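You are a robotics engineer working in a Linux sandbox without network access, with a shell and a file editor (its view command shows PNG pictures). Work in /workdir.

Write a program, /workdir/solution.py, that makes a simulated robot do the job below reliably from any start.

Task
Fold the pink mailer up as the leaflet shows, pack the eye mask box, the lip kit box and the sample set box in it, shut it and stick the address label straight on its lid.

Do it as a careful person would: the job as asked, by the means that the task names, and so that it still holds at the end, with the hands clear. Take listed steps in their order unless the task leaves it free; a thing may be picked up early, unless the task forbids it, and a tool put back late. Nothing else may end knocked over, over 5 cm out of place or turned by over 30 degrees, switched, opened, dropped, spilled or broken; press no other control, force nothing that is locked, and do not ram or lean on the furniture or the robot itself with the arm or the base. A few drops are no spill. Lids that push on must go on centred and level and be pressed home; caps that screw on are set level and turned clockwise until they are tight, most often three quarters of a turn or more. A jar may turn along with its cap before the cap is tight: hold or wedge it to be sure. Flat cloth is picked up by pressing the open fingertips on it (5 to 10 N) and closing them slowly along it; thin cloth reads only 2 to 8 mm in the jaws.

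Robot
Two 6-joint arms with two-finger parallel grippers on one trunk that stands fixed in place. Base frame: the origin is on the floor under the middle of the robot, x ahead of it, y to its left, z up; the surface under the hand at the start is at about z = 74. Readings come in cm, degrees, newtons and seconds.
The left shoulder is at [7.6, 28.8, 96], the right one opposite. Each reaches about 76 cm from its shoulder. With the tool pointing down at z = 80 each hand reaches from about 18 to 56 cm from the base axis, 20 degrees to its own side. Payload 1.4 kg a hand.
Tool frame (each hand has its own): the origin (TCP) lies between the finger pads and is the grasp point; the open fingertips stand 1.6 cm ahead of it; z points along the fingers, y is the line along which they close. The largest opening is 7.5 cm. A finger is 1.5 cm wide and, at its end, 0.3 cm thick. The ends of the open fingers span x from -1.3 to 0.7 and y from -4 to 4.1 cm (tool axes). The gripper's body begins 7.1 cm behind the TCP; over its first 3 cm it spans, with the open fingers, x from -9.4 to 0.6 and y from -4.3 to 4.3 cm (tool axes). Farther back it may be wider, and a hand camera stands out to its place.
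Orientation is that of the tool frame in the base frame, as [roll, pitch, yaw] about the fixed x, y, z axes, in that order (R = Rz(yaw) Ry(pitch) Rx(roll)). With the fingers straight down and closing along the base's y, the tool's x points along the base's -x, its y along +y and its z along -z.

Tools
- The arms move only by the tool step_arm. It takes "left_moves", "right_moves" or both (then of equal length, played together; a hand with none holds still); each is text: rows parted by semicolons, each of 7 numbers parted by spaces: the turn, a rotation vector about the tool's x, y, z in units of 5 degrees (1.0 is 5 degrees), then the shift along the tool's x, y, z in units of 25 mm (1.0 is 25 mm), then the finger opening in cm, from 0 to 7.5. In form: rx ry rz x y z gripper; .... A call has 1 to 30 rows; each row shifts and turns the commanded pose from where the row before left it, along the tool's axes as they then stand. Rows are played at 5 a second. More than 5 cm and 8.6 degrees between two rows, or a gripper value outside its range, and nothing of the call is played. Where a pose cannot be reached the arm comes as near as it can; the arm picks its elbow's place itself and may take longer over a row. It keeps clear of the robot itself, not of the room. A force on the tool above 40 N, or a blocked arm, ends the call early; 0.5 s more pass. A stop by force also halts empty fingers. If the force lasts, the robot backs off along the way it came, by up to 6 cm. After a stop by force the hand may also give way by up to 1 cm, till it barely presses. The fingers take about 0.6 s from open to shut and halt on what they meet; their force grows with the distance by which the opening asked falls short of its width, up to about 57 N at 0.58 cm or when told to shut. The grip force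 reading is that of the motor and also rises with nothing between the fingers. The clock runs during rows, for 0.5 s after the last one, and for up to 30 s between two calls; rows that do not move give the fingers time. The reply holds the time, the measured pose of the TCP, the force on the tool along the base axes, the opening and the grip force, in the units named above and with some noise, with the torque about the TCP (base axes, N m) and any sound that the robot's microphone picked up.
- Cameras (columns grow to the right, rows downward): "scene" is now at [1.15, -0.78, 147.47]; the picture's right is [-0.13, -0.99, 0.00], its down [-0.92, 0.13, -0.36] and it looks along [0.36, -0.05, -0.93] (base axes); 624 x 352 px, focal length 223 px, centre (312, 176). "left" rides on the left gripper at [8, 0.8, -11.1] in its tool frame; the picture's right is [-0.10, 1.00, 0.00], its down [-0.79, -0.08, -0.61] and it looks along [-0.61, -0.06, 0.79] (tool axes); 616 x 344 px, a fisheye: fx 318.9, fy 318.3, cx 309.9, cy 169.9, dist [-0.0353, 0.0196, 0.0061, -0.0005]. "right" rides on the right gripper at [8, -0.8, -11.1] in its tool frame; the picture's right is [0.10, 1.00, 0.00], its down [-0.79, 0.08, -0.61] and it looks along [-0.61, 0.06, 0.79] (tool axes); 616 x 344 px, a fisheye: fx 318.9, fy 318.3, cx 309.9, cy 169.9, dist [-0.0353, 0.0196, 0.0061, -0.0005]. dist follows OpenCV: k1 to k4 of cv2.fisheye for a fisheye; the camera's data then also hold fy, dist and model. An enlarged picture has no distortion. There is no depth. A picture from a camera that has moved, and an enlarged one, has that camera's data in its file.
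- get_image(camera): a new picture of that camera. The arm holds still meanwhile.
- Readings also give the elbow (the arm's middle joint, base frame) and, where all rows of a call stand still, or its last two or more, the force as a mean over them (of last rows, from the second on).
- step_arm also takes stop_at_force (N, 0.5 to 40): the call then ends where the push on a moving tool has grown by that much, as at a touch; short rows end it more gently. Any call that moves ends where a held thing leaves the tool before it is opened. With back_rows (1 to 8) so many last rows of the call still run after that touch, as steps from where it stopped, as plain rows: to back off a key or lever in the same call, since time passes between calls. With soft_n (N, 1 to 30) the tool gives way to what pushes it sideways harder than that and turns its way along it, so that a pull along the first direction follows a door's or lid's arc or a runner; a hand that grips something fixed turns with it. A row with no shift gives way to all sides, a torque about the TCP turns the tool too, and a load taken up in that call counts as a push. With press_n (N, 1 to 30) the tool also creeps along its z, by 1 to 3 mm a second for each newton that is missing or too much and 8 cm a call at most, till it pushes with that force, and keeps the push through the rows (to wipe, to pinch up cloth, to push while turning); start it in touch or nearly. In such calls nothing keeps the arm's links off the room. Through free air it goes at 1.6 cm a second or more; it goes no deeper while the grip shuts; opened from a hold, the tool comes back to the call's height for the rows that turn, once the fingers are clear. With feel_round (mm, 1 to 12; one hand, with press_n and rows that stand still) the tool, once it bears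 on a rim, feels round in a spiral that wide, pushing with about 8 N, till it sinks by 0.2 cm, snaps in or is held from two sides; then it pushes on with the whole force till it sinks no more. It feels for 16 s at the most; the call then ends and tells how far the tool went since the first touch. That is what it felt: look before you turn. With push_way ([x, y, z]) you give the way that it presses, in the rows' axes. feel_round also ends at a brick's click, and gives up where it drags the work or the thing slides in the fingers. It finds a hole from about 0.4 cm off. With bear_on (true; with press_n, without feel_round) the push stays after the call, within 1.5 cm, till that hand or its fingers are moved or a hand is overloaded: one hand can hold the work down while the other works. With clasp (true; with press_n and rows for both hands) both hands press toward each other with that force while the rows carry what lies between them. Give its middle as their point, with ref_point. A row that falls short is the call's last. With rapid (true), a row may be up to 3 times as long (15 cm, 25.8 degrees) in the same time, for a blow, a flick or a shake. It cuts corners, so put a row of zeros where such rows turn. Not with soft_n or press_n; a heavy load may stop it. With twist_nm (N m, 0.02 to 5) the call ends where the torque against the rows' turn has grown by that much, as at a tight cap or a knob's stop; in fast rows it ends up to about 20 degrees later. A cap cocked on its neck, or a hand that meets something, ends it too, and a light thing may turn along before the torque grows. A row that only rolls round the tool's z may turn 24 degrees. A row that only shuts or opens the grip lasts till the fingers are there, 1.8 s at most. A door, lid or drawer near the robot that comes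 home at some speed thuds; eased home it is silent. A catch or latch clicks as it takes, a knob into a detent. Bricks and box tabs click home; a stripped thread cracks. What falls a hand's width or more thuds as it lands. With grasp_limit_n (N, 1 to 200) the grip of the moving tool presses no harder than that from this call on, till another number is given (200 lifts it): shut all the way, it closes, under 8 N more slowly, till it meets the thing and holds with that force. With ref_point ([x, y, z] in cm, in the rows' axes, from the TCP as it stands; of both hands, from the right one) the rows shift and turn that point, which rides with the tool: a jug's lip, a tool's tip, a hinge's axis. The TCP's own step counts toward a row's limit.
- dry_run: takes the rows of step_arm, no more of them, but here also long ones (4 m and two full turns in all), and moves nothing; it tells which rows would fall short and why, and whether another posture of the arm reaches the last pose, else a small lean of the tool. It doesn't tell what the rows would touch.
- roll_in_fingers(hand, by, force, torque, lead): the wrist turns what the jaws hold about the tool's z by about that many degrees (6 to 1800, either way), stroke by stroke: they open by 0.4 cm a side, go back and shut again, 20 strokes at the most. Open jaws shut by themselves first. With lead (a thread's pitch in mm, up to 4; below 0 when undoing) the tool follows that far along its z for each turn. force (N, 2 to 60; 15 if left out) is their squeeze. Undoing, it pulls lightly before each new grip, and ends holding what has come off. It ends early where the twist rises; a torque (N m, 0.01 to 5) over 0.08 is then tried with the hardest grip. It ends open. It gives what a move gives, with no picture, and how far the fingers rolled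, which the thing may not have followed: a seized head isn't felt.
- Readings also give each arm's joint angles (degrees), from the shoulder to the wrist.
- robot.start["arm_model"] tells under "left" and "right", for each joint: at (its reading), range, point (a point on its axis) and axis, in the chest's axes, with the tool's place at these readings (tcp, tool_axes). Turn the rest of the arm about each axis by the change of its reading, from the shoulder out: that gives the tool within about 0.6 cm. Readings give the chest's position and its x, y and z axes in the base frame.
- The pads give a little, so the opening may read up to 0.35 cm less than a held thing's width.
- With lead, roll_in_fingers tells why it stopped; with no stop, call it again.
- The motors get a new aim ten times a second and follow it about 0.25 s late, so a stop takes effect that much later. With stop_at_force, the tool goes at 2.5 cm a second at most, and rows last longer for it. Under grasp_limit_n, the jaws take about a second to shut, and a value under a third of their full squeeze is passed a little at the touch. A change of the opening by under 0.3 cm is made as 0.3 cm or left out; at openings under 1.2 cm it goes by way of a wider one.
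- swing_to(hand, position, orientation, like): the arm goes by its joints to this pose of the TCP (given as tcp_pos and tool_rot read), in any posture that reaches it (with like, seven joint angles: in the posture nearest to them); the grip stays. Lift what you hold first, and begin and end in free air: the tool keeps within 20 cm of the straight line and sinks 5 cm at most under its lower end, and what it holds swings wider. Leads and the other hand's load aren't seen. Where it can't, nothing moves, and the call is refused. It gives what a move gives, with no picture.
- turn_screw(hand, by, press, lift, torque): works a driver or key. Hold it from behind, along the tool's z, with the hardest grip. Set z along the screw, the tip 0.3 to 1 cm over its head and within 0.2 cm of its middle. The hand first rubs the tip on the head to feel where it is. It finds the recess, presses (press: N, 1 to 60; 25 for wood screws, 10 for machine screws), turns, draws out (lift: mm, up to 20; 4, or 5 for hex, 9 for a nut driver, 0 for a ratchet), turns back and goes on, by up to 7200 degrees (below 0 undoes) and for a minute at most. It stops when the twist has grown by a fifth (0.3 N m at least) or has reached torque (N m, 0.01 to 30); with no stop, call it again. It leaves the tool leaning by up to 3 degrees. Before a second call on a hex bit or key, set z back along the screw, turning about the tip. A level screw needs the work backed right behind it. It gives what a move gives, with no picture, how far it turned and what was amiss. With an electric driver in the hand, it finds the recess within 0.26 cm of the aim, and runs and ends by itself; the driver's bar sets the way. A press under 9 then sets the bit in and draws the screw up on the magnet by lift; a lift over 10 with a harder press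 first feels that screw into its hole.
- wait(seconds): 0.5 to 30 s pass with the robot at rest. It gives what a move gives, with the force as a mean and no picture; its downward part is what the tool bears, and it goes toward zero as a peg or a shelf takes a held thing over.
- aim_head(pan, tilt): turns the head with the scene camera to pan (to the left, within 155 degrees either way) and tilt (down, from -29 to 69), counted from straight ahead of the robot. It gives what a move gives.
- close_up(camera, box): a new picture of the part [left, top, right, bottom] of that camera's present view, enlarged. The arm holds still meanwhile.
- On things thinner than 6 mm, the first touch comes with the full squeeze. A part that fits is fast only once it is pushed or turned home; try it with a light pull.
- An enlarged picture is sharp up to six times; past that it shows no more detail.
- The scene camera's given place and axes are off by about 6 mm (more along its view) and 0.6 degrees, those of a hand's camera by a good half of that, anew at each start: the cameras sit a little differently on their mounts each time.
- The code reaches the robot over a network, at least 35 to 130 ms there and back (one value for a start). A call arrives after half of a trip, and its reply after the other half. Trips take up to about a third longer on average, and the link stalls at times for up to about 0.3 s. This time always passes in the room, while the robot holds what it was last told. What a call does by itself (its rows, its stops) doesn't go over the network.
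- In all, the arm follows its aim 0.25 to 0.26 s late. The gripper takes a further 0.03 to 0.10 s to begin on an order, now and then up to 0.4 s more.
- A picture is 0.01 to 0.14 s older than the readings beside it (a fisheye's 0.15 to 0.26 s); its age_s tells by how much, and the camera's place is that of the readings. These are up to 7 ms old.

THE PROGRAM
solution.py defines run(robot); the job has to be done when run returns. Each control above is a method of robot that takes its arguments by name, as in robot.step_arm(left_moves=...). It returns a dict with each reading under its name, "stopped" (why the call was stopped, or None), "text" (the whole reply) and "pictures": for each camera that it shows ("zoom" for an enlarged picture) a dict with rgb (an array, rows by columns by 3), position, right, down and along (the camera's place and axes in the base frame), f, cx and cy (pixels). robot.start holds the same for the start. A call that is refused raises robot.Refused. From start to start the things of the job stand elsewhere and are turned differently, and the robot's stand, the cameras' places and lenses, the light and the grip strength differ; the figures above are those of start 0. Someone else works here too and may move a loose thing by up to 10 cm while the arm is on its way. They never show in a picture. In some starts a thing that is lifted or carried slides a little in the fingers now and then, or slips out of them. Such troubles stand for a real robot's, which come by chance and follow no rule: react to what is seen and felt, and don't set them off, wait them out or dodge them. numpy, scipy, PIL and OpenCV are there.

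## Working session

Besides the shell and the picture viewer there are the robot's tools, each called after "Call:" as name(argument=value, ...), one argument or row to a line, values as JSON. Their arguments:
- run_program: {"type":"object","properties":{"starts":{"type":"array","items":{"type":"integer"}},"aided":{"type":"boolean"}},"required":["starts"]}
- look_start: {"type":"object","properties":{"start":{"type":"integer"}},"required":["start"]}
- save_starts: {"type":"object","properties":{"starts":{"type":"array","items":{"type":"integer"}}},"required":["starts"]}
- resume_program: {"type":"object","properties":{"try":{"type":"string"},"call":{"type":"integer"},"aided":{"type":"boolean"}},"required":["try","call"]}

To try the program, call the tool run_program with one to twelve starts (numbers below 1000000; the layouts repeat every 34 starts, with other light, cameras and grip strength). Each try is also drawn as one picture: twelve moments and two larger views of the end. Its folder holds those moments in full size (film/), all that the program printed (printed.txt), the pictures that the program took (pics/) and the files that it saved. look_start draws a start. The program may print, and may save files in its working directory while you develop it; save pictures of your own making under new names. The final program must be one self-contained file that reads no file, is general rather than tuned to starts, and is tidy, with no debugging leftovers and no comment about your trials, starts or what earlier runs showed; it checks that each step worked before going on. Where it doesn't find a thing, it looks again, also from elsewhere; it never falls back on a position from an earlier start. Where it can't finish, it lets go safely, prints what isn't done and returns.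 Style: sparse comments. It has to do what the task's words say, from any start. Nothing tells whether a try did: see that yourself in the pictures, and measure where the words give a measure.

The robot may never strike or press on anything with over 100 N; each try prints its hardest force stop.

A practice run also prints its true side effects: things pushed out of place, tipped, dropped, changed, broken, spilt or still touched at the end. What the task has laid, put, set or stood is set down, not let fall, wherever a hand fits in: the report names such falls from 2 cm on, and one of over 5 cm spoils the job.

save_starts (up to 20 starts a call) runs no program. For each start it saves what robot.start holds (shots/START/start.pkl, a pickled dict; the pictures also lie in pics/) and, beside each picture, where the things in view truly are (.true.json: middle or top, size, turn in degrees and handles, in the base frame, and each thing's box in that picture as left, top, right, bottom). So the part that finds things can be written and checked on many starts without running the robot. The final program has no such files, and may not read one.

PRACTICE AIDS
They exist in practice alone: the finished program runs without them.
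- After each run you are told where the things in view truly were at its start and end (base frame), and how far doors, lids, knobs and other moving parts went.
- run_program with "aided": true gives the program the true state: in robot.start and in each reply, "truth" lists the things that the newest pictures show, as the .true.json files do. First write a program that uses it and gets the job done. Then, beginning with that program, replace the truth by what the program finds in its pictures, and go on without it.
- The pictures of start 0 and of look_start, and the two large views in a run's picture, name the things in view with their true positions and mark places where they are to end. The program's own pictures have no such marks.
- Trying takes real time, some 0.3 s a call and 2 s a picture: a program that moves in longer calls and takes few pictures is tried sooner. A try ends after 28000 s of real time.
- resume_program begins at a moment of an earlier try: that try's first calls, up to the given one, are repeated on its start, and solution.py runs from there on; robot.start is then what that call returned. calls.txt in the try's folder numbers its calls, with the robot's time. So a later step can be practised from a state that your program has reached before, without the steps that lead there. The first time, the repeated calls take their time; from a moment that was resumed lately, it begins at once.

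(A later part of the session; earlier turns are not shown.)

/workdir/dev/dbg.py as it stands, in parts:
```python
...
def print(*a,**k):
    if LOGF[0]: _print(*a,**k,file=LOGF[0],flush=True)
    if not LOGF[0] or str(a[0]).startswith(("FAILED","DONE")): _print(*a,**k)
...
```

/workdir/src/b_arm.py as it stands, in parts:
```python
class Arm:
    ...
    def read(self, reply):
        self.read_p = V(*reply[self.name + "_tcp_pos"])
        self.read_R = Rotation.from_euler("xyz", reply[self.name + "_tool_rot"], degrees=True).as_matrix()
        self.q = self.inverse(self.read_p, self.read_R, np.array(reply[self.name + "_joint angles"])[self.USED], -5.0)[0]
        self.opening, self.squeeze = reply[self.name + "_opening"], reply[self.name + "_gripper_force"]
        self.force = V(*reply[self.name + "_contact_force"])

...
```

```bash
cd /workdir && cat src/g_ashove.py src/g_cartons.py src/k_label.py dev/dbg.py dev/mk.sh dev/ex.sh
```

```text
def apart(thing, other, spread=14.0):
    """How far apart two places of a thing are, counting its turn at the distance spread from its centre."""
    swing = np.radians(np.linalg.norm(rotvec(thing.R @ other.R.T)))
    return np.hypot(np.linalg.norm(thing.centre - other.centre), spread * swing)


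def on_table(job, point, margin):
    return (np.abs(point - job.table.centre) < job.table.half - margin)[:2].all()


def finger_way(arm, points, blocks):
    """Poses of the closed fingertips along the points, or None where the arm cannot go there."""
    for tilt in (16, 26, 4):
        way = [at(p, ori(bearing(p - arm.points[0]), tilt), 0) for p in points]
        if arm.rate([way[0].moved(3 * Z), *way, way[-1].moved(3 * Z)], blocks, floor=1.0) > 1.0:
            return way
    return None


def shove(job, thing, goal, contacts, rim, spread, blocks):
    """One push with a fingertip that brings a thing nearer to the goal; returns the place it should then have.

    contacts are points on its sides with their outward normals; spread is the mean lever of its friction.
    """
    start, options = Block(thing.centre, thing.R, None), []
    margin = min(1.5, distance(blocks, rim).min() - 0.2)
    for point, normal in contacts:
        spin = np.cross(normal, point - start.centre) / spread ** 2
        step = 2 / np.linalg.norm(np.cross(spin, point - start.centre) - normal)
        place, Q, tips = start, np.eye(3), [point + 2.2 * normal, point + 0.4 * normal]
        while len(tips) < 14 and distance(blocks, np.array(tips)).min() > 1.5:
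            place = Block(place.centre - step * Q @ normal, turn(np.degrees(step * spin)) @ place.R, None)
            Q = place.R @ start.R.T
            tips = tips + [place.centre + Q @ (tips[1] - start.centre)]
            if distance(blocks, place.centre + (rim - start.centre) @ Q.T).min() < margin:
                break
            if on_table(job, place.centre, 8) and all(on_table(job, p, 1.5) for p in tips):
                options.append((apart(place, goal, spread), tips, place))
    for cost, tips, place in sorted(options, key=lambda option: option[0]):
        if cost > apart(start, goal, spread) - 0.4:
            break
        for arm in sorted((job.left, job.right), key=lambda arm: -arm.side * tips[-1][1]):
            way = finger_way(arm, tips[::-1], blocks)
            if way:
                way, press = way[::-1], -4 * Z * (tips[0][2] < TABLE + 0.5)
                print("   shove", arm.name, tips[0], tips[-1], place.centre, round(bearing(place.R[:, 0])))  #D
                job.rig.go(arm, way[0].moved(4 * Z).freely(), way[0].moved(Z))
                job.rig.go(arm, *[pose.pushing(press) for pose in way], speed=1.2)
                job.rig.go(arm, way[-1].moved(0.5 * (way[-2].p - way[-1].p) + Z), way[-2].moved(5 * Z), arm.rest)
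                return place
    return None


def locate_carton(job, name):
    job.cartons[name] = job.find(name, lambda view: find_carton(view, name, job.table), V(44, -27, TABLE), 48, 0.7)


def carton_way(job, carton, goal, vias=(), cant=np.eye(3)):
    """Poses from over a carton, by its grasp and the via points, to its goal; None where the arm cannot do it."""
    arm, opening = job.right, min(carton.size[1] + 2.2, 7.5)
    blocks = job.wall + job.m.blocks("lid", "tuck", "wingR", "outerR", "front")
    start, end = (c.points((0, 0, -1)) + 0.35 * Z for c in (carton, goal))
    stops = [start + 2.8 * Z, *(vias or [end + 2.8 * Z])]
    best = (0.0, None)
    for along, lean in [(along, lean) for along in (0, -2, 2) for lean in (15, 25, 5, 35, -8, 42, -20)]:
        def grasp(point, heading, grip=0, cant=np.eye(3)):
            return at(point + along * rz(heading)[:, 0], cant @ ori(heading, lean), grip)

        for heading in carton.yaw + V(0, 180):
            first = grasp(start, heading, opening)
            begin = [first.back(4.5).moved(1.5 * Z), first]
            if arm.rate(begin) < 0:
                continue
            for change in wrap(goal.yaw - heading, 180) + V(0, 180, -180):
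                way = begin + [grasp(stops[0] + t * (stops[1] - stops[0]), heading + t * change) for t in np.linspace(0, 1, 6)]
                way += [grasp(point, heading + change, 0, cant) for point in (*stops[2:], end)]
                room = min(arm.rate(way, blocks), 2.0) - abs(change) / 600 - abs(along) / 5
                best = max(best, (room + 0.7 if room > -0.5 and arm.rate(way) > 0.3 else 0, way), key=lambda option: option[0])
        if best[0] > 2.2:
            break
    return best[1]


def rake_carton(job, carton):
    """Drag a carton that cannot be grasped towards the middle of the arm's reach, with the fingertips behind or on it."""
    arm, out = job.right, unit((carton.centre - V(42, -32, 0)) * (1, 1, 0))
    behind = carton.points((0, 0, -1)) + (((carton.rim() - carton.centre) @ out).max() + 2.3) * out + 0.4 * Z
    for short, tilt in [(short, tilt) for short in range(9) for tilt in (42, 16, -12)]:
        pose = at(behind - short * out, ori(bearing(behind - arm.points[0]), tilt), 3.5)
        way = [pose.moved(3.5 * Z), pose, pose.moved(-9 * out), pose.moved(-8 * out + 6 * Z)]
        if arm.rate(way, job.wall) > 0.5:
            job.rig.go(arm, way[0].freely(), *way[1:], speed=1.5)
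            return


def move_carton(job, name, goal, *route):
    """Set a carton down at its goal; False if it has to be looked for again."""
    rig, arm, carton = job.rig, job.right, job.cartons[name]
    for _ in range(3):
        way = carton_way(job, carton, goal, *route)
        if not way:
            print("   RAKE", carton)  #D
            rake_carton(job, carton)
            return False
        rig.go(arm, way[0].freely(), way[0], way[0])
        found, share = refit_carton(rig.hand_view(arm), carton)
        print("   carton", carton.centre, round(carton.yaw), found.centre, round(found.yaw), round(share, 2))  #D
        if share < 0.5:
            return False
        moved = np.linalg.norm(found.centre - carton.centre) > 2 or abs(wrap(found.yaw - carton.yaw, 180)) > 12
        job.cartons[name] = carton = found
        if not moved:
            break
    way = carton_way(job, carton, goal, *route)
    if moved or not way:
        return False

    def held():
        print("   held", arm.opening, carton.size[1], rig.reply["right_gripper_force"])  #D
        return abs(arm.opening - carton.size[1] + 0.1) < 0.6

    rig.go(arm, way[1].moved(2.8 * Z), way[1], speed=1.5)
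    rig.go(arm, *[way[1].opened(0)] * 6, grasp_limit_n=12)
    for part in (way[2:-1], [way[-1].moved(0.5 * Z)]):
        if not held():
            rig.grip(arm, min(arm.opening + 1.2, 7.5))
            return False
        rig.go(arm, *part, speed=2)
    rest, free = way[-1].moved(-0.15 * Z), carton.size[1] + 1.2
    rig.go(arm, rest, speed=0.4)
    arrived = held()
    rig.go(arm, *[rest.opened(free)] * 3, way[-2].opened(free).back(0 if route else 3), grasp_limit_n=200)
    job.cartons[name] = goal
    return arrived


def parking_place(job, carton, limit):
    """A free spot on the table to the right of the limit, or None."""
    low = job.table.centre - job.table.half
    others = [other.block for other in job.cartons.values() if other.name != carton.name] + job.m.blocks()
    for y in np.arange(limit - carton.size[1] / 2 - 1, low[1] + 3.5, -1.5):
        for x in np.arange(max(low[0] + 6, 30), 57):
            spot = Carton(carton.name, V(x, y, TABLE + carton.size[2] / 2), 0.0)
            if distance(others, spot.rim()).min() > 2.5 and np.hypot(x - 6, y + 30) < 52:
                return spot
    return None


def clear_cartons(job):
    """Put the cartons that lie where the blank will be folded aside."""
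    limit = min(job.left_y - 25, job.shift[1] - (29 if abs(wrap(job.m.yaw + 100)) < 50 else 33))
    for name in sorted(job.cartons, key=lambda name: job.cartons[name].centre[1]):
        for _ in range(4):
            carton = job.cartons[name]
            spot = carton.rim()[:, 1].max() > limit + 0.5 and parking_place(job, carton, limit)
            if not spot or move_carton(job, name, spot):
                break
            job.park(job.right)
            locate_carton(job, name)


def in_mailer(job, carton):
    """Whether a carton that was found as if it stood on the table is in the mailer, where it shows farther back."""
    u, v, _ = job.m.local(carton.centre)
    return abs(u) < 9 and -6 < v < 8


def pack(job):
    """Stack the cartons in the middle of the mailer, the largest first."""
    rig, level = job.rig, TABLE + CARD
    for name, (size, *_) in Carton.KINDS.items():
        for _ in range(6):
            job.park(job.right)
            job.look(dict(lid=2, wingL=4, wingR=6, tuck=2))
            locate_carton(job, name)
            m = job.m
            if in_mailer(job, job.cartons[name]):
                break
            goal = Carton(name, V(*m(0, 0.3)[:2], level + size[2] / 2 + 0.3), m.yaw)
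            if move_carton(job, name, goal, [m(23, -2, 3.5), m(18, -1, 9), m(0, -0.2, 9)], turn(6 * m.R[:, 0])):
                rig.go(job.right, job.right.goal.moved(2 * Z - 5 * m.R[:, 1]))
                break
        else:
            raise Failed(f"the {name} could not be packed")
        del job.cartons[name]
        level += size[2]
    job.park(job.right)
    job.look(dict(lid=2, wingL=4, wingR=6, tuck=2))
    view = rig.scene_view(V(44, -20, TABLE), 48)
    for name in Carton.KINDS:
        carton, share = find_carton(view, name, job.table)
        print("   left over", name, round(share, 2), job.m.local(carton.centre))  #D
        if share > 0.8 and not in_mailer(job, carton):
            raise Failed(f"the {name} is not in the mailer")


def label_pose(label, lean, sense):
    """A pinch of the label's near end; the sense tells which finger is uppermost."""
    c, s = cs(lean)
    return at(label(0, Label.PINCH), tool(label.R @ V(s, c, 0), sense * label.R[:, 2]), 0)


def peel_way(label, slope, lean, sense):
    """Poses that bring one finger under the label's end, turn that up to the slope, pinch it and peel it off."""
    held = label.raised(slope, -2.2)
    pinch, wide = label_pose(held, lean, sense), np.interp(slope, (40, 70), (4, 6.5))

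    def under(share, grip, gap=0.0):
        edge = label.raised(share * slope, -2.2)(0, -4.75)
        return at(edge + held.R @ V(0, 1.25, -gap), pinch.R, grip, -sense)

    near = under(0, wide, 0.9)
    return [near.back(5).moved(3 * Z), near.back(2.5), near, under(0, wide), under(0.5, wide), under(0.9, 2), pinch,
            *[pinch.moved(label.R @ V(0, 0.15 * up, up)) for up in (2, 5, 9)]]


def label_place(m):
    return Label(m(2.0, 0.1, 6.55), m.R)


def lay_way(goal, pinch, held):
    """Poses that lay the held label on its place, far end first."""
    def hand(chord, slope):
        R, pinched = goal.R @ rx(-slope), goal.raised(chord, 4.75)(0, Label.PINCH + 0.004 * abs(slope - chord))
        return pinch.carried(held, Label(pinched - Label.PINCH * R[:, 1], R))

    hover = hand(38, 38).moved(2 * Z)
    return [hover.moved(4 * Z), hover, hand(42, 38), hand(32, 38), hand(22, 38), hand(13, 36), hand(7, 35)]


def clasp_pose(m, side, off=0.0):
    return at(m(side * (9.5 + off), 0, 3.2), side_tool(m, side, 28, 28), 0, push=-3 * side * (off == 0) * m.R[:, 0])


def plan_label(job):
    """The pinch (slope, lean, sense) and the place of the mailer that leave the left hand most room, or None."""
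    arm, label, fixtures = job.left, job.label, job.fixtures()
    places = [Mailer.lying(x, y, yaw, job.m.angles) for yaw in (-70, -85, -100, -115, -130) for x, y in ((42, -2), (47, 0))]
    places = [job.m] + [m for m in places if arm.rate([clasp_pose(m, -1, 3).moved(7 * Z), clasp_pose(m, -1)], fixtures) > 2]

    def room(way, blocks):
        least = arm.rate(way, blocks, floor=0.2)
        return min(least, 2.0) if least > 0.2 else -np.inf

    def peeling(slope, lean, sense):
        return room(peel_way(label, slope, lean, sense), job.obstacles()) - abs(slope - 40) / 25

    def laying(m, lean, sense):
        way = lay_way(label_place(m), label_pose(label, lean, sense), label)
        way = [way[0], way[-1], way[-1].moved(-2.5 * m.R[:, 1])]
        return room(way, fixtures + m.blocks("lid")) - (m is not job.m) * (0.4 + apart(m, job.m) / 30)

    best = (-np.inf,)
    for lean, sense in [(sense * lean, sense) for lean in (0, 12, -12, 24, -24, 36, 48, 60, 70) for sense in (1, -1)]:
        score, slope = max((peeling(slope, lean, sense), slope) for slope in (15, 28, 40, 50, 60, 68))
        score -= (lean / 60) ** 2
        if score + 2 > best[0]:
            more, k = max((laying(m, lean, sense), k) for k, m in enumerate(places))
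            best = max(best, (score + more, (slope, lean, sense), k))
    if best[0] == -np.inf:
        return None
    print("   plan", round(best[0], 1), best[1], places[best[2]].t[:2], round(places[best[2]].yaw))  #D
    return best[1], places[best[2]]


def shift_box(job, goal):
    """Slide the shut mailer to the goal between the fingertips of both hands."""
    def both(way, **options):
        job.rig.move({job.arm(side): way(side) for side in (-1, 1)}, **options)

    m = job.m
    both(lambda k: [clasp_pose(m, k, 3).moved(7 * Z).freely(), clasp_pose(m, k, 2), clasp_pose(m, k)], speed=2)
    both(lambda k: [clasp_pose(place, k) for place in drag_places(m, goal)], speed=1.5, together=True)
    job.m = goal
    both(lambda k: [clasp_pose(goal, k, 2), clasp_pose(goal, k, 3).moved(7 * Z), job.arm(k).rest])
    job.look(shift=2, spin=6, half=24)


def nudge_feeder(job):
    """Slide the feeder 3 cm and turn its label away from the trunk, with both fingertips pressed on its top."""
    rig, arm, label, way = job.rig, job.left, job.label, unit(V(1, 1, 0))

    def pose(lead, share):
        swing = rz(-19 * min(share, 1)) @ label.R
        return at(label(0, 3.55) + lead * way + 2.6 * swing[:, 1], ori(bearing(swing[:, 1])), 7)

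    if arm.rate([pose(0, 0).moved(5 * Z), pose(0, 0), pose(3, 1)], job.leaflet) < 0:
        return
    rig.go(arm, pose(0, 0).moved(5 * Z).freely(), pose(0, 0).moved(Z), pose(0, 0).pushing(-10 * Z), speed=1.5)
    start = arm.tip()
    for lead in np.arange(0.7, 10, 0.7):
        rig.go(arm, pose(lead, lead / 2.8).pushing(-10 * Z), speed=0.5, spin=3)
        print("   nudge", lead, arm.tip() - start, arm.force)  #D
        if (arm.tip() - start - pose(0, 1).p + pose(0, 0).p) @ way > 2.7:
            break
    rig.go(arm, arm.pose.opened(7), arm.pose.opened(7).moved(6 * Z), arm.rest)


def take_label(job, grasp, place):
    """Peel the label off its feeder: the left hand's pinch and where the label lies in it, or None if it has moved."""
    rig, arm = job.rig, job.left
    if place is not job.m:
        shift_box(job, place)
    label = job.label
    for k in range(2):
        pose = peel_way(label, *grasp)[k]
        rig.go(arm, *[pose.freely()][k:], pose, pose)
        view = rig.hand_view(arm)
        label, share = fit_label(view, label, 0.5)
        lseen(job, view, label, share)  #D
        if share < 0.4 or apart(label, job.label, 8) > 3:
            rig.go(arm, pose.back(3).moved(4 * Z), arm.rest)
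            return None
    way = peel_way(label, *grasp)
    rig.go(arm, *way[1:6], speed=0.8)
    peek(job, arm, "under")  #D
    rig.go(arm, *[way[6]] * 5, grasp_limit_n=20)
    carried = arm.pose.opened(0), label.raised(grasp[0], -2.2)
    rig.go(arm, *way[7:], speed=1)
    peek(job, arm, "peeled")  #D
    return carried


def label_in_hand(job, pinch, held):
    """Correct the label's place in the left hand by a look from the right one. Its free end droops a little."""
    rig, m, now = job.rig, job.m, job.left.pose.opened(0)
    Q = now.R @ pinch.R.T
    expected = Label(now.p + Q @ (held.centre - pinch.p), Q @ held.R).raised(4, Label.PINCH)
    for reach, angles in [(reach, angles) for reach in (24, 28) for angles in ((75, 15, -60), (75, 15, -30), (100, 30, -30))]:
        pose = looking_at(expected.centre, ori(*angles), reach)
        if job.right.rate([pose], job.obstacles(), job.left.aim) < 1:
            continue
        rig.go(job.right, pose.freely(), pose, pose)
        view = rig.hand_view(job.right)
        box = fit_mailer([view], m, 0.5, 1.5).mailer
        label, share = fit_label(view, expected.carried(m, box), 0.2, 3)
        lseen(job, view, label, share, expected.carried(m, box)); print("   box", (box.t - m.t) @ m.R, box.yaw - m.yaw)  #D
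        if share > 0.45:
            return now, label.carried(box, m).raised(-4, Label.PINCH)
    return pinch, held


def lay_label(job, carried):
    """Lay the label on the lid, slide the left hand off it while the right one holds it, and press it on all along."""
    rig, left, right = job.rig, job.left, job.right
    job.look(half=24)
    goal = label_place(job.m)
    above = lay_way(goal, *carried)[0]
    rig.go(left, above.freely(), above, speed=2)
    for _ in range(2):
        rig.go(left, *[lay_way(goal, *carried)[1]] * 2, speed=1.5)
        carried = label_in_hand(job, *carried)
    rig.go(left, *lay_way(goal, *carried)[1:], speed=0.7)

    def dab(y):
        pose = at(goal(0.8, y), ori(job.m.yaw + 178, 32), 0)
        return [pose.moved(1.2 * Z), *[pose.pushing(-7 * Z)] * 2, pose.moved(1.2 * Z)]

    over, press = dab(1)[:2]
    rig.go(right, over.moved(5 * Z + 3 * goal.R[:, 0]).freely(), over, press, speed=1.5)
    see(job, "laid", (0, 0, 7), 16)  #D
    rig.grip(left, 1.2)
    rig.go(left, left.goal.moved(-2.5 * goal.R[:, 1]), speed=0.6)
    rig.go(left, left.goal.moved(goal.R @ V(-1, -1.5, 1.5)), left.goal.moved(goal.R @ V(-8, -3, 6)), left.rest)
    rig.go(right, over, *[pose for y in (2.1, 3.2, 4.2, 0, -1.1, -2.2, -3.2, -4.2) for pose in dab(y)], over.moved(6 * Z), right.rest)


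def stick_label(job):
    for attempt in range(5):
        job.label = job.find("address label", find_label, job.label.centre, 30, 0.72)
        job.park(job.left, job.right)
        plan = plan_label(job)
        if not plan and not attempt:
            nudge_feeder(job)
        carried = plan and take_label(job, *plan)
        if carried:
            lay_label(job, carried)
            job.look(dict(lid=4), half=24)
            view = job.rig.scene_view(label_place(job.m).centre, 16)
            label, share = fit_label(view, label_place(job.m))
            lseen(job, view, label, share, label_place(job.m))  #D
            if share > 0.5 and abs(wrap(bearing(label.R[:, 0]) - job.m.yaw)) > 8:
                raise Failed("the label lies askew")
            if share > 0.5:
                return
    raise Failed("the label could not be taken")




import pickle, json, time, traceback
np.set_printoptions(suppress=True,linewidth=200,precision=2)
TRUE={"front wall":"front","back wall":"back","lid":"lid","tuck flap":"tuck"}
for s_,k_ in (("left","L"),("right","R")):
    for a_,b_ in (("outer wall","outer"),("wall top","top"),("inner wall","inner"),("front ear","earF"),("back ear","earB"),("lid wing","wing")): TRUE[s_+" "+a_]=b_+k_
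def things(r):
    t=r.get("truth") or []
    return t.get("things",[]) if isinstance(t,dict) else t
def truth(r):
    out={}
    for t in things(r):
        if "now" in t and t["name"][12:] in TRUE: out[TRUE[t["name"][12:]]]=t["now"]
        if t["name"]=="pink mailer": out["M"]=(t["centre"],t["yaw"],t["tilt"])
    if "M" in out:
        c,yaw=V(*out["M"][0]),out["M"][1]
        for t in things(r):
            n=TRUE.get(t["name"][12:],""); w={"B":"back","F":"front"}.get(n[3:4])
            if n[:3]=="ear" and w not in out and out.get(n,0)>80 and "centre" in t:
                p=(V(*t["centre"])-c)@rz(yaw); out[w+"~"]=round(bearing((abs(p[1])-5.9,p[2]))-40.6)
    return out
def draw(view,m,color=(0,255,0),im=None):
    if im is None: im=np.ascontiguousarray(view.pic["rgb"][:,:,::-1]).copy()
    for i,n in enumerate(NAMES):
        poly=np.array(PANELS[n][3]); pts=np.concatenate([np.linspace(a,b,8) for a,b in zip(poly,np.roll(poly,-1,0))])
        P=np.c_[pts,np.full(len(pts),0.15)]@m.Rs[i].T+m.ts[i]
        if ((P-view.eye)@view.axes[2]).min()<0.5: continue
        cv2.polylines(im,[np.round(view.px(P)*8).astype(np.int32)],True,color,1,cv2.LINE_AA,3)
    return im
class Fake:
    def __init__(s,start): s.start=start
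def dump(obj,path,robot):
    class P(pickle.Pickler):
        def persistent_id(s,o):
            if o is robot: return "robot"
            if isinstance(o,type) and globals().get(o.__name__) is o: return o.__name__
    P(open(path,"wb")).dump(obj)
def load(path,robot):
    class U(pickle.Unpickler):
        def persistent_load(s,n): return robot if n=="robot" else globals()[n]
    return U(open(path,"rb")).load()
def save(job,name):
    r=job.rig; reply=r.reply; r.reply=dict(reply); dump((job,NCALL[0]),name+".pkl",r.robot); r.reply=reply
    print("SAVED",name,"call",NCALL[0],"t",r.reply.get("time_s"))
def restore(robot,path):
    job,NCALL[0]=load(path,robot); return job
NCALL=[0]; LAST={}; label_droop=[None]
_call=Rig.call
STD=("time_s","left_","right_","left joints","right joints","chest","head pan")
def _logged(self,name,**a):
    NCALL[0]+=1; r=_call(self,name,**a)
    if name in("get_image","close_up"):
        if (a.get("camera")=="scene") or not LAST: LAST.clear()
        LAST.update(truth(r))
    else:
        LAST.clear()
        for l in r["text"].split("\n"):
            if l and not l.startswith(STD+("stops so far",)): print("   NOTE",NCALL[0],l[:260])
    return r
Rig.call=_logged
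def tell(job,arm,tag="",finger=0):
    g=arm.goal; off=TIP+finger*g.grip/2*Y
    print(f"   {tag} [{NCALL[0]}] {arm.name} tip",job.m.local(arm.tip(finger)),"goal",job.m.local(g.p+g.R@off),"F",arm.force@job.m.R,"open",arm.opening)
def brief(t): return " ".join(f"{k}={x}" for k,x in sorted(t.items()) if k=="M" or abs(x)>2).replace(", ",",").replace(".0 "," ")
def see(job,tag="",uvz=(0,5,3),half=32):
    v=job.rig.scene_view(job.m(*uvz),half); print("   SEE",NCALL[0],tag,brief(truth(job.rig.reply))); return v
def peek(job,arm,tag=""):
    v=job.rig.hand_view(arm); print("   PEEK",NCALL[0],tag,brief(truth(job.rig.reply))); return v
def seen(job,views,fit,known,free):
    m=fit.mailer; t=dict(LAST); M=t.pop("M",None); free=free or {}
    err=f"err {m.t[:2]-M[0][:2]} {wrap(m.yaw-M[1]):.0f} z{M[0][2]-74.1:.1f} tilt{M[2]}" if M else ""
    print(f"   LOOK {NCALL[0]} ({m.t[0]:.1f},{m.t[1]:.1f},{m.yaw:.0f}) moved {(m.t-known.t)[:2].round(1)} {wrap(m.yaw-known.yaw):.0f} share {fit.share:.2f}/{fit.count}",err,
          " ".join(f"{k}={m[k]:.0f}/{t[k]:.0f}" if k in t else f"{k}={m[k]:.0f}" for k in free),"|",brief({k:x for k,x in t.items() if k not in free and abs(x-m.angles.get(k,0))>4}))
    cv2.imwrite(f"fit{NCALL[0]:03d}.jpg",np.hstack([cv2.resize(draw(v,m),(624,352)) for v in views]))
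def ltruth(job): return [(t["centre"],t["yaw"],t["tilt"]) for t in things(job.rig.reply) if t["name"]=="address label"]
_print=print; LOGF=[None]
def print(*a,**k):
    if LOGF[0]: _print(*a,**k,file=LOGF[0],flush=True)
    if not LOGF[0] or str(a[0]).startswith(("FAILED","DONE")): _print(*a,**k)
def drive(robot,first=None,last=None,path=None):
    LOGF[0]=open("log.txt","w")
    job=restore(robot,path) if path else Job(robot); names=[s.__name__ for s in STEPS]
    for step in STEPS[names.index(first) if first else 0:names.index(last)+1 if last else None]:
        print("STEP",step.__name__)
        try: step(job)
        except Exception as e:
            print("FAILED",step.__name__,repr(e),"call",NCALL[0],[f"{f.name}:{f.lineno}" for f in traceback.extract_tb(e.__traceback__)][-4:]); save(job,"failed")
            try: see(job,"failed")
            except Exception: pass
            return job
        save(job,step.__name__)
    print("DONE")
    return job
def dlabel(v,l,c=(0,255,0),im=None):
    if im is None: im=np.ascontiguousarray(v.pic["rgb"][:,:,::-1]).copy()
    cv2.polylines(im,[np.round(v.px(np.array([l(a*3.5,b*4.75) for a,b in ((1,1),(1,-1),(-1,-1),(-1,1))]))*8).astype(np.int32)],True,c,1,cv2.LINE_AA,3); return im
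def lseen(job,v,l,share,exp=None):
    print("   LABEL",NCALL[0],l.centre,round(bearing(l.R[:,0]),1),"share",round(share,2),*(["off",(l.centre-exp.centre)@exp.R,label_droop[0]] if exp else []),ltruth(job))
    if v: cv2.imwrite(f"fit{NCALL[0]:03d}.jpg",dlabel(v,l))
def spy(job,arm,point,half=6,tag=""):
    rig=job.rig; whole=rig.hand_view(arm); reach=319*half/np.linalg.norm(point-whole.eye)*whole.size/whole.size[1]
    mid=np.clip(whole.px(point),reach,whole.size-reach); box=np.r_[mid-reach,mid+reach].astype(int).tolist()
    v=View(rig.call("close_up",camera=arm.name,box=box)["pictures"]["zoom"],rig,arm); o=arm.other
    print("   SPY",NCALL[0],tag,"tip",job.m.local(o.tip()),"goal",job.m.local(o.goal.p+o.goal.R@TIP),"open",o.opening,brief(truth(rig.reply)))
    im=draw(v,job.m); p,R=o.pose[:2]
    for k in(-1,1):
        P=p+V((0.6,k*o.opening/2,-3),(0.6,k*o.opening/2,1.6),(-0.5,k*o.opening/2,1.6),(-3.9,k*o.opening/2,-2))@R.T
        cv2.polylines(im,[np.round(v.px(P)*8).astype(np.int32)],False,(0,255,255),1,cv2.LINE_AA,3)
    cv2.imwrite(f"fit{NCALL[0]:03d}.jpg",im); return v
#!/bin/bash
# usage: mk.sh [last step]            whole run up to that step
#        mk.sh last first RUNDIR      resume: starts at step 'first' from the checkpoint before it
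cd /workdir; cat src/[a-y]_*.py dev/dbg.py > solution.py
python - "$@" <<'P'
import sys,re
a=sys.argv[1:]; src=open('solution.py').read(); exec(src)
names=[s.__name__ for s in STEPS]; last=a[0] if a and a[0]!='-' else None
if len(a)>1:
    path=f"/workdir/runs/{a[2]}/{names[names.index(a[1])-1]}.pkl"; n=load(path,None)[1]; print("resume",a[2],"call",n)
    body=f"drive(robot,{a[1]!r},{last!r},{path!r})"
else: body=f"drive(robot,None,{last!r})"
open('solution.py','a').write(f"def run(robot):\n    {body}\n")
P
#!/bin/bash
# usage: ex.sh RUNDIR checkpoint  (body of experiment in dev/e.py: def exp(job))
cd /workdir; cat src/[a-y]_*.py dev/dbg.py dev/e.py > solution.py
cat >> solution.py <<P

def run(robot):
    LOGF[0]=open("log.txt","w"); job=restore(robot,"/workdir/runs/$1/$2.pkl")
    try: exp(job)
    except Exception: print("FAILED",traceback.format_exc()[-600:])
    save(job,"end")
P
python -c "
exec(open('dev/env.py').read()); print('resume $1 call',load('runs/$1/$2.pkl',None)[1])"
```

```bash
cd /workdir && awk '/STEP clamp_walls/,0' runs/095_start31/log.txt | cut -c1-260 | head -50; echo ------; awk '/STEP stick_label/,0' runs/095_start0/log.txt | cut -c1-260 | head -20
```

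```text
STEP clamp_walls
   SEE 88 ear M=([42.2,-6.2,74.1],-99.0,0) back=69.5 earBR=147.7 front=88.1 wingR=-9.4
   SEE 93 ear M=([42.2,-6.2,74.1],-99.0,0) back=69.6 earBR=88 earFR=172 front=88.2
   LOOK 97 (42.5,-6.3,-99) moved [ 0.7 -0.2] -0 share 0.75/134 err [ 0.29 -0.11] -0 z0.0 tilt0 front=90/88 back=68/70 lid=2 wingR=-4 earBR=89/88 earFR=97/96 | 
   back ear 0.2
   SEE 101 pulled M=([42.2,-6.2,74.1],-99.0,0) back=81.4 earBR=90.4 earFR=96.2 front=88.2 wingR=-9.4
   LOOK 104 (42.4,-6.4,-100) moved [-0.1 -0.1] -0 share 0.69/92 err [ 0.24 -0.17] -1 z0.0 tilt0 front=90/88 back=77 earBR=89/88 earFR=97/96 | back~=78 wingR=-9.4
   both ears 0.2 32.4
   both ears 0.26 5.5
   LOOK 112 (42.5,-6.3,-100) moved [0.  0.1] 0 share 0.75/121 err [ 0.25 -0.1 ] -1 z0.0 tilt0 back=75/76 lid=2 | earBR=93.2 wingR=-9.4
   LOOK 114 (42.4,-6.2,-99) moved [-0.   0.1] 0 share 0.72/117 err [ 0.22 -0.04] -0 z0.0 tilt0 back=77/79 lid=2 | earBR=98 wingR=-9.4
   LOOK 116 (42.5,-6.3,-99) moved [ 0. -0.] 0 share 0.83/127 err [ 0.26 -0.08] -0 z0.0 tilt0 back=83/84 lid=2 | earBR=93.9 wingR=-9.4
   LOOK 118 (42.5,-6.2,-99) moved [0.1 0. ] 0 share 0.72/107 err [ 0.31 -0.15] -0 z0.0 tilt0 back=82/83 lid=2 | earBR=92.9 wingR=-9.4
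   LOOK 120 (42.5,-6.2,-99) moved [0. 0.] -0 share 0.77/110 err [ 0.32 -0.14] -0 z0.0 tilt0 back=80/81 lid=2 | earBR=92.8
   dragged 0.33 2.9 109.5447132680978
   clamped 0.23 [8.55 0.63 0.65]
   LOOK 123 (42.5,-6.2,-99) moved [-0.  0.] -0 share 0.76/111 err [ 0.28 -0.1 ] -0 z0.0 tilt0 front=90/89 back=77/79 earBR=77/88 earFR=97/93 | 
   both ears 0.23 25.9
   both ears 0.26 5.8
   LOOK 132 (42.5,-6.3,-99) moved [ 0.  -0.1] 0 share 0.81/128 err [ 0.31 -0.16] -0 z0.0 tilt0 back=77/79 lid=2 | earBR=88 wingR=-9.4
   LOOK 134 (42.5,-6.2,-99) moved [-0.1  0.1] 0 share 0.74/117 err [ 0.25 -0.1 ] -0 z0.0 tilt0 back=79/80 lid=2 | earBR=90.5 wingR=-9.4
   LOOK 136 (42.5,-6.2,-99) moved [0. 0.] -0 share 0.76/116 err [ 0.28 -0.1 ] -0 z0.0 tilt0 back=82/83 lid=2 | earBR=91.5 wingR=-9.4
   LOOK 138 (42.5,-6.2,-99) moved [ 0. -0.] 0 share 0.83/130 err [ 0.29 -0.11] -0 z0.0 tilt0 back=83/85 lid=2 | earBR=91.4 wingR=-9.4
   LOOK 140 (42.6,-6.2,-99) moved [0.1 0. ] 0 share 0.83/129 err [ 0.25 -0.09] 0 z0.0 tilt0 back=85/86 lid=2 | earBR=90.8 wingR=-9.4
   dragged 0.4 3.9 106.26900959832703
   clamped 0.23 [8.79 0.34 1.51]
   LOOK 144 (42.9,-5.9,-99) moved [0.3 0.3] 0 share 0.85/176 err [ 0.3  -0.13] 0 z0.0 tilt0 front=89/89 back=85/86 lid=2/-0 | wingR=-9.4
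SAVED clamp_walls call 144 t None
STEP left_side
   LOOK 147 (35.9,-10.8,-72) moved [-3.1  1.2] 16 share 0.78/164 err [ 0.39 -0.09] -0 z0.1 tilt0 front=92/91 back=75/76 lid=2/-0 | earFR=74.2 wingR=-9.3
   SEE 150 ear M=([37.2,-11.3,74.2],-81.0,0) back=69.4 earBL=101.6 earBR=85.1 earFR=83.6 front~=90
   NOTE 153 left hand out of reach, approached as far as the arm can: row 7 (row 7: the arm would meet the robot's body; short by 1.7 cm and 0.0 degrees)
   NOTE 155 left hand out of reach, approached as far as the arm can: row 1 (row 1: the arm would meet the robot's body; short by 1.9 cm and 1.0 degrees)
   NOTE 157 left hand out of reach, approached as far as the arm can: row 1 (row 1: the arm would meet the robot's body; short by 2.3 cm and 1.0 degrees)
   NOTE 159 left hand out of reach, approached as far as the arm can: row 1 (row 1: the arm would meet the robot's body; short by 2.6 cm and 1.0 degrees)
   NOTE 161 left hand out of reach, approached as far as the arm can: row 1 (row 1: the arm would meet the robot's body; short by 3.0 cm and 1.0 degrees)
   NOTE 163 left hand out of reach, approached as far as the arm can: row 1 (row 1: the arm would meet the robot's body; short by 3.6 cm and 1.0 degrees)
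   NOTE 165 left hand out of reach, approached as far as the arm can: row 1 (row 1: the arm would meet the robot's body; short by 4.2 cm and 1.0 degrees)
   NOTE 167 left hand out of reach, approached as far as the arm can: row 1 (row 1: the arm would meet the robot's body; short by 5.0 cm and 2.0 degrees)
   NOTE 169 left hand out of reach, approached as far as the arm can: row 1 (row 1: the arm would meet the robot's body; short by 5.0 cm and 1.0 degrees)
   NOTE 171 left hand out of reach, approached as far as the arm can: row 1 (row 1: the arm would meet the robot's body; short by 5.1 cm and 1.0 degrees)
   NOTE 173 left hand out of reach, approached as far as the arm can: row 1 (row 1: the arm would meet the robot's body; short by 4.7 cm and 1.0 degrees)
   NOTE 175 left hand out of reach, approached as far as the arm can: row 1 (row 1: the arm would meet the robot's body; short by 4.8 cm and 1.0 degrees)
   NOTE 177 left hand out of reach, approached as far as the arm can: row 1 (row 1: the arm would meet the robot's body; short by 4.8 cm and 1.0 degrees)
   NOTE 179 left hand out of reach, approached as far as the arm can: row 1 (row 1: the arm would meet the robot's body; short by 4.8 cm and 1.0 degrees)
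   NOTE 181 left hand out of reach, approached as far as the arm can: row 1 (row 1: the arm would meet the robot's body; short by 5.0 cm and 1.0 degrees)
   SEE 183 ear M=([37.2,-11.3,74.2],-82.0,0) back=63.2 earBR=85.1 earFR=83.6 front=91.2
   NOTE 185 left hand out of reach, approached as far as the arm can: row 1 (row 1: the arm would meet the robot's body; short by 2.4 cm and 1.0 degrees)
   NOTE 187 left hand out of reach, approached as far as the arm can: row 1 (row 1: the arm would meet the robot's body; short by 5.1 cm and 1.0 degrees)
   NOTE 189 left hand out of reach, approached as far as the arm can: row 1 (row 1: the arm would meet the robot's body; short by 4.8 cm and 1.0 degrees)
------
STEP stick_label
   find address label 0.88
   nudge 0.7 [-0.22  0.05  0.06] [-2.5 -3.1 11.1]
   nudge 1.4 [-0.43  0.09  0.08] [-3.4 -1.9  9.6]
   nudge 2.0999999999999996 [-0.65  0.18  0.11] [-2.5 -3.4 13.1]
   nudge 2.8 [-0.87  0.29  0.18] [-4.9 -2.5 13.4]
   nudge 3.5 [-0.95  0.48  0.25] [-4.6 -4.8 13.1]
   nudge 4.2 [-0.92  0.5   0.33] [-5.5 -6.  13.7]
   nudge 4.8999999999999995 [-0.91  0.53  0.41] [-4.5 -6.4 15.2]
   nudge 5.6 [-0.82  0.66  0.49] [-4.4 -6.  12. ]
   nudge 6.3 [-0.6   0.96  0.53] [-4.8 -6.1 12.8]
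   nudge 7.0 [-0.38  1.19  0.55] [-4.5 -6.7 14.1]
   nudge 7.7 [-0.03  1.62  0.62] [-4.8 -5.6 12.2]
   nudge 8.399999999999999 [0.37 2.03 0.64] [-6.4 -8.5 15.3]
   nudge 9.099999999999998 [0.81 2.47 0.67] [-4.6 -5.8 13.9]
   find address label 0.9
   find address label 0.88
   find address label 0.88
   find address label 0.88
FAILED stick_label Failed('the label could not be taken') call 285 ['drive:2466', 'stick_label:2377']
```

```bash
cd /workdir && for r in 089 090 095; do for d in runs/${r}_start*; do echo -n "$d: "; grep -E "lifted|under|pressed" $d/log.txt | grep -vE "PEEK [0-9]+ (lifted|under)" | python3 -c "
import sys,re
o=[]
for l in sys.stdin:
    tag=l.split()[2]
    g=lambda k:(re.search(k+r'=(-?[\d.]+)',l) or [0,'-'])[1]
    o.append(f\"{tag}:L({g('outerL')},{g('topL')},{g('innerL')})R({g('outerR')},{g('topR')},{g('innerR')})\")
print(' '.join(o[:6]))"; done; done | cut -c1-330
```

```text
runs/089_start1: under:L(14.8,11.2,10.3)R(-,-,-) pressed:L(87.9,98.4,12.7)R(-,-,-) under:L(90.4,81.7,98.7)R(14.9,10.2,9.3) pressed:L(90.4,81.7,98.7)R(87.9,98.0,9.2)
runs/089_start3: under:L(13.3,10.4,9.5)R(-,-,-) pressed:L(87.4,96.5,10.9)R(-,-,-) under:L(90.4,83.2,97.2)R(14.3,9.9,9) pressed:L(90.4,83.3,97.2)R(86.6,95.6,8.9) pressed:L(89.6,85.3,94)R(-,-,-)
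runs/089_start4: under:L(14.1,10.7,9.9)R(-,-,-) pressed:L(87.1,95.0,15.1)R(-,-,-) under:L(90.3,85.7,94.8)R(16.2,9.9,9) pressed:L(90.3,85.7,94.8)R(87.8,97.5,12.2) pressed:L(89.6,87.7,91.6)R(-,-,-) pressed:L(89.6,87.7,91.6)R(-,-,-)
runs/089_start5: under:L(-,-,-)R(-,-,-) pressed:L(-,-,-)R(-,-,-)
runs/089_start6: under:L(14.8,9.7,8.8)R(-,-,-) pressed:L(84.8,93.2,13)R(-,-,-) under:L(90.3,82.6,97.8)R(14.2,10.8,9.8) pressed:L(90.4,82.6,97.9)R(84.6,93.4,11.6)
runs/089_start7: under:L(13.3,11.0,10.1)R(-,-,-) pressed:L(85.2,90.0,14.4)R(-,-,-) under:L(90.4,81.3,99.1)R(13.9,10.8,9.9) pressed:L(90.4,81.3,99.1)R(86.9,94.9,13.3) pressed:L(89.6,81.1,98.2)R(-,-,-)
runs/089_start8: under:L(14.4,11.3,10.3)R(-,-,-) pressed:L(87.6,97.5,10)R(-,-,-) under:L(90.4,81.4,99.1)R(13.7,10.7,9.8) pressed:L(90.4,81.4,99.1)R(88,98.4,10)
runs/089_start9: under:L(14.8,11.6,10.6)R(-,-,-) pressed:L(85,93.6,11.6)R(-,-,-) under:L(90.4,83.4,97)R(13.4,10.6,9.8) pressed:L(90.4,83.4,97)R(88.9,80.6,8.9)
runs/090_start10: under:L(15.5,11.2,10.3)R(-,-,-) pressed:L(82.3,92.7,11.9)R(-,-,-) under:L(90.3,81.4,99)R(-,-,-) pressed:L(90.4,81.4,99)R(-,-,-)
runs/090_start11: under:L(14.1,11.0,10.1)R(-,-,-) pressed:L(87.4,96.8,9)R(-,-,-) under:L(90.3,82.6,97.9)R(17.7,9.2,8.3) pressed:L(90.3,82.6,97.9)R(88.1,98.7,10.5) pressed:L(89.6,85,94.3)R(-,-,-) pressed:L(89.6,85,94.3)R(-,-,-)
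runs/090_start12: under:L(11.5,9.1,8.4)R(-,-,-) pressed:L(85.9,-,-)R(-,-,-)
runs/090_start13: under:L(10.9,12.0,11.2)R(-,-,-) pressed:L(86.2,95.3,9.2)R(-,-,-) under:L(90.4,81.6,98.8)R(15.6,9.5,8.7) pressed:L(90.4,81.6,98.8)R(87.7,97.5,13.1) pressed:L(89.6,84.6,94.7)R(-,-,-) pressed:L(89.6,84.6,94.7)R(-,-,-)
runs/090_start14: under:L(14.4,10.7,9.8)R(-,-,-) pressed:L(86.7,95.1,11.8)R(-,-,-) under:L(90.4,82.4,98)R(13.3,10.7,9.9) pressed:L(90.4,82.1,98.4)R(88.6,95.8,8.6) pressed:L(89.6,83.4,95.9)R(-,-,-)
runs/090_start15: 
runs/090_start16: 
runs/090_start17: under:L(13.1,12.3,11.4)R(-,-,-) pressed:L(86.2,95.0,10.3)R(-,-,-) under:L(90.3,82.1,98.3)R(16.2,9.5,8.7) pressed:L(90.3,82.1,98.3)R(87.8,97.9,12.5) pressed:L(89.6,85,94.4)R(-,-,-)
runs/090_start18: under:L(14.8,11.5,10.5)R(-,-,-) pressed:L(86.3,94.7,10.7)R(-,-,-) under:L(90.3,84.2,96.3)R(18.1,8.7,7.8) pressed:L(90.3,84.1,96.4)R(87.4,95.3,14.1) pressed:L(89.6,86.2,93.2)R(-,-,-) pressed:L(89.6,86.2,93.2)R(-,-,-)
runs/090_start19: under:L(12.8,11.8,11)R(-,-,-) pressed:L(84.5,91.3,12.1)R(-,-,-) under:L(90.3,84.7,95.8)R(16.4,10.8,9.9) pressed:L(90.4,84.6,95.8)R(88.4,98.6,13) pressed:L(89.6,84.4,94.9)R(-,-,-) pressed:L(89.6,84.4,94.9)R(-,-,-)
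runs/090_start3: under:L(12.3,10.6,9.8)R(-,-,-) pressed:L(87.8,89.2,10)R(-,-,-) under:L(90.3,80.8,99.6)R(16.1,9.4,8.5) pressed:L(90.3,80.8,99.6)R(88.1,98.5,13.5) pressed:L(89.6,82.5,96.8)R(-,-,-)
runs/090_start5: under:L(13.4,11.2,10.4)R(-,-,-) pressed:L(-,155.7,18.4)R(-,-,-)
runs/095_start0: lifted:L(-,-,-)R(-,-,-) under:L(18.3,8.4,7.4)R(-,-,-) pressed:L(88.1,88.3,17)R(-,-,-) lifted:L(89.7,81.6,98.9)R(-,-,-) under:L(90.3,81.7,98.7)R(16.9,8.2,7.3) pressed:L(90.2,81.8,98.7)R(85.3,93.8,11.6)
runs/095_start20: lifted:L(-,-,-)R(-,-,-) under:L(15.9,8.4,7.6)R(-,-,-) pressed:L(86.5,92.1,15.8)R(-,-,-) lifted:L(89.7,82.1,98.3)R(-,-,-) under:L(90.3,82.3,98.1)R(16,8.0,7.2) pressed:L(90,82.4,98.1)R(87,94.7,13.9)
runs/095_start23: lifted:L(-,-,-)R(-,-,-) under:L(16.7,8.5,7.6)R(-,-,-) pressed:L(87.5,90.6,14.9)R(-,-,-) lifted:L(89.7,81.9,98.5)R(-,-,-) under:L(90.3,82,98.5)R(15.6,8.3,7.4) pressed:L(90.3,82,98.4)R(87.2,93.4,22)
runs/095_start28: lifted:L(-,-,-)R(-,-,-) under:L(16.4,8.4,7.5)R(-,-,-) pressed:L(-,154.2,25.8)R(-,-,-) lifted:L(-,145.2,33.5)R(-,-,-) under:L(-,145.2,33.4)R(-,-,-) pressed:L(-,148.9,31.6)R(-,-,-)
runs/095_start29: lifted:L(-,-,-)R(-,-,-) under:L(16.9,8.4,7.6)R(-,-,-) pressed:L(-,154.2,25.7)R(-,-,-) lifted:L(-,146.9,31.8)R(-,-,-) under:L(-,146.9,31.6)R(-,-,-) pressed:L(-,151.0,29.2)R(-,-,-)
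runs/095_start31: 
runs/095_start32: lifted:L(-,-,-)R(-,-,-) under:L(17,8.5,7.6)R(-,-,-) pressed:L(86.4,93.4,16.8)R(-,-,-) lifted:L(89.7,81.8,98.6)R(-,-,-) under:L(90.3,82,98.4)R(17,8.2,7.2) pressed:L(90.2,82.1,98.3)R(86.5,93.4,16.9)
runs/095_start33: lifted:L(-,-,-)R(-,-,-) under:L(16.1,8.3,7.4)R(-,-,-) pressed:L(85.3,92.7,15.3)R(-,-,-) lifted:L(89.7,81.6,98.8)R(-,-,-) under:L(90.3,81.8,98.7)R(16.9,8.2,7.3) pressed:L(89.8,81.8,98.6)R(86.6,93.5,17.1)
runs/095_start37: lifted:L(-,-,-)R(-,-,-) under:L(16.1,8.6,7.7)R(-,-,-) pressed:L(-,154.1,25.8)R(-,-,-) lifted:L(3.7,90.8,17.6)R(-,-,-) under:L(3.7,90.8,17.6)R(-,-,-) pressed:L(-,152.1,28.1)R(-,-,-)
runs/095_start39: lifted:L(-,-,-)R(-,-,-) under:L(16,8.2,7.3)R(-,-,-) pressed:L(87.8,91.3,14.9)R(-,-,-) lifted:L(89.7,81.8,98.6)R(-,-,-) under:L(90.3,81.9,98.5)R(15.8,8.2,7.4) pressed:L(90.3,82,98.5)R(88.2,98.6,15.8)
runs/095_start45: lifted:L(-,-,-)R(-,-,-) under:L(17.1,8.0,7.1)R(-,-,-) pressed:L(86.3,91.7,14.8)R(-,-,-) lifted:L(89.7,81.6,98.8)R(-,-,-) under:L(90.3,81.7,98.7)R(15.4,7.9,7.1) pressed:L(90.1,81.8,98.7)R(88,98.5,14.2)
runs/095_start46: lifted:L(-,-,-)R(-,-,-) under:L(16.5,8.8,8)R(-,-,-) pressed:L(86.2,93.1,16.2)R(-,-,-) lifted:L(89.7,81.6,98.9)R(-,-,-) under:L(90.3,81.7,98.7)R(16.5,8.1,7.2) pressed:L(90.3,81.7,98.7)R(86.1,93.9,13.5)
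```

```bash
cd /workdir && for r in 089 090 095; do for d in runs/${r}_start*; do python3 - $d <<'P'
import sys,re
d=sys.argv[1]; L=open(d+'/log.txt').read().split('\n')
st={}; side='L'; out=[]
for l in L:
    if l.startswith('STEP right_side'): side='R'
    if l.startswith('STEP pack'): break
    for k,x in re.findall(r'(\w+~?)=(-?[\d.]+)(?=[ \n]|$)',l.split('|')[-1] if 'LOOK' in l else l):
        st[k.strip('~')]=float(x)
    if 'LOOK' in l:
        for k,a,b in re.findall(r'(\w+)=(-?\d+)/(-?\d+)',l): st[k]=float(b)
    if re.match(r'\s+SEE \d+ under',l): out.append(f"{side}: F{st.get('front')} B{st.get('back')} eF{st.get('earF'+side)} eB{st.get('earB'+side)} o{st.get('outer'+side)}")
    if re.match(r'\s+PEEK \d+ pressed',l) and out: out[-1]+=' -> top %s'%st.get('top'+side)
print(d[5:],' | '.join(out[:2]))
P
done; done
```

```text
089_start1 L: F88.7 B86.7 eF149.3 eB84.0 o14.8 -> top 98.4 | R: F88.2 B87.4 eF92.0 eB92.4 o14.9 -> top 98.0
089_start3 L: F88.8 B89.0 eF146.0 eB88.0 o13.3 -> top 96.5 | R: F89.0 B89.0 eF91.0 eB91.6 o14.3 -> top 95.6
089_start4 L: F88.5 B89.1 eF144.7 eB88.0 o14.1 -> top 95.0 | R: F88.7 B89.3 eF92.0 eB92.7 o16.2 -> top 97.5
089_start5 L: F53.0 B88.0 eF101.0 eB92.2 oNone -> top None
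089_start6 L: F88.4 B88.5 eF148.8 eB88.0 o14.8 -> top 93.2 | R: F88.6 B88.7 eF92.0 eB92.7 o14.2 -> top 93.4
089_start7 L: F87.5 B84.6 eF148.2 eB88.0 o13.3 -> top 90.0 | R: F87.6 B87.2 eF88.0 eB92.6 o13.9 -> top 94.9
089_start8 L: F88.4 B88.4 eF146.5 eB84.0 o14.4 -> top 97.5 | R: F88.7 B88.6 eF93.0 eB92.8 o13.7 -> top 98.4
089_start9 L: F87.5 B87.1 eF154.2 eB90.0 o14.8 -> top 93.6 | R: F87.7 B87.5 eF91.0 eB92.3 o13.4 -> top 80.6
090_start10 L: F88.2 B88.4 eF83.0 eB83.1 o15.5 -> top 92.7 | R: F87.1 B89.0 eF91.9 eB92.7 o2.8 -> top None
090_start11 L: F87.9 B86.3 eF147.7 eB88.0 o14.1 -> top 96.8 | R: F87.9 B87.6 eF90.0 eB92.6 o17.7 -> top 98.7
090_start12 L: F51.1 B86.5 eF150.2 eB91.0 o11.5 -> top 9.1
090_start13 L: F88.8 B89.8 eF145.0 eB86.0 o10.9 -> top 95.3 | R: F88.1 B89.0 eF91.0 eB91.0 o15.6 -> top 97.5
090_start14 L: F88.5 B88.9 eF152.9 eB88.0 o14.4 -> top 95.1 | R: F86.6 B87.0 eF90.0 eB91.4 o13.3 -> top 95.8
090_start15 
090_start16 
090_start17 L: F88.3 B87.8 eF86.0 eB86.8 o13.1 -> top 95.0 | R: F88.4 B87.9 eF92.0 eB92.5 o16.2 -> top 97.9
090_start18 L: F88.4 B86.3 eF146.4 eB89.0 o14.8 -> top 94.7 | R: F88.5 B87.2 eF92.0 eB92.6 o18.1 -> top 95.3
090_start19 L: F88.4 B85.6 eF153.1 eB93.0 o12.8 -> top 91.3 | R: F88.5 B87.1 eF87.0 eB92.4 o16.4 -> top 98.6
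090_start3 L: F89.4 B84.2 eF92.0 eB93.1 o12.3 -> top 89.2 | R: F89.5 B86.8 eF90.0 eB92.3 o16.1 -> top 98.5
090_start5 L: F90.4 B85.0 eF147.7 eB94.0 o13.4 -> top 155.7
095_start0 L: F88.4 B84.6 eF161.2 eB93.0 o18.3 -> top 88.3 | R: F88.7 B87.1 eF93.0 eB93.2 o16.9 -> top 93.8
095_start20 L: F89.1 B85.8 eF146.8 eB91.0 o15.9 -> top 92.1 | R: F89.2 B87.3 eF92.0 eB93.0 o16.0 -> top 94.7
095_start23 L: F90.8 B85.4 eF100.0 eB92.3 o16.7 -> top 90.6 | R: F90.8 B87.2 eF91.0 eB91.6 o15.6 -> top 93.4
095_start28 L: F89.7 B85.9 eF143.0 eB89.0 o16.4 -> top 154.2 | L: F89.4 B85.9 eF106.6 eB109.5 o16.4 -> top 148.9
095_start29 L: F89.4 B85.8 eF143.7 eB87.0 o16.9 -> top 154.2 | L: F89.3 B85.8 eF107.5 eB107.9 o16.9 -> top 151.0
095_start31 
095_start32 L: F87.4 B87.4 eF155.1 eB90.0 o17.0 -> top 93.4 | R: F87.5 B87.6 eF91.0 eB92.2 o17.0 -> top 93.4
095_start33 L: F88.7 B87.5 eF150.9 eB88.0 o16.1 -> top 92.7 | R: F89.0 B87.7 eF91.0 eB92.0 o16.9 -> top 93.5
095_start37 L: F90.0 B88.0 eF145.7 eB89.0 o16.1 -> top 154.1 | L: F89.8 B87.9 eF110.3 eB110.0 o3.7 -> top 152.1
095_start39 L: F90.6 B85.4 eF151.3 eB92.0 o16.0 -> top 91.3 | R: F90.6 B87.0 eF91.0 eB91.8 o15.8 -> top 98.6
095_start45 L: F88.8 B85.7 eF147.4 eB91.0 o17.1 -> top 91.7 | R: F89.0 B87.2 eF90.0 eB91.4 o15.4 -> top 98.5
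095_start46 L: F88.5 B87.1 eF90.0 eB90.6 o16.5 -> top 93.1 | R: F88.8 B87.6 eF91.0 eB92.5 o16.5 -> top 93.9
```

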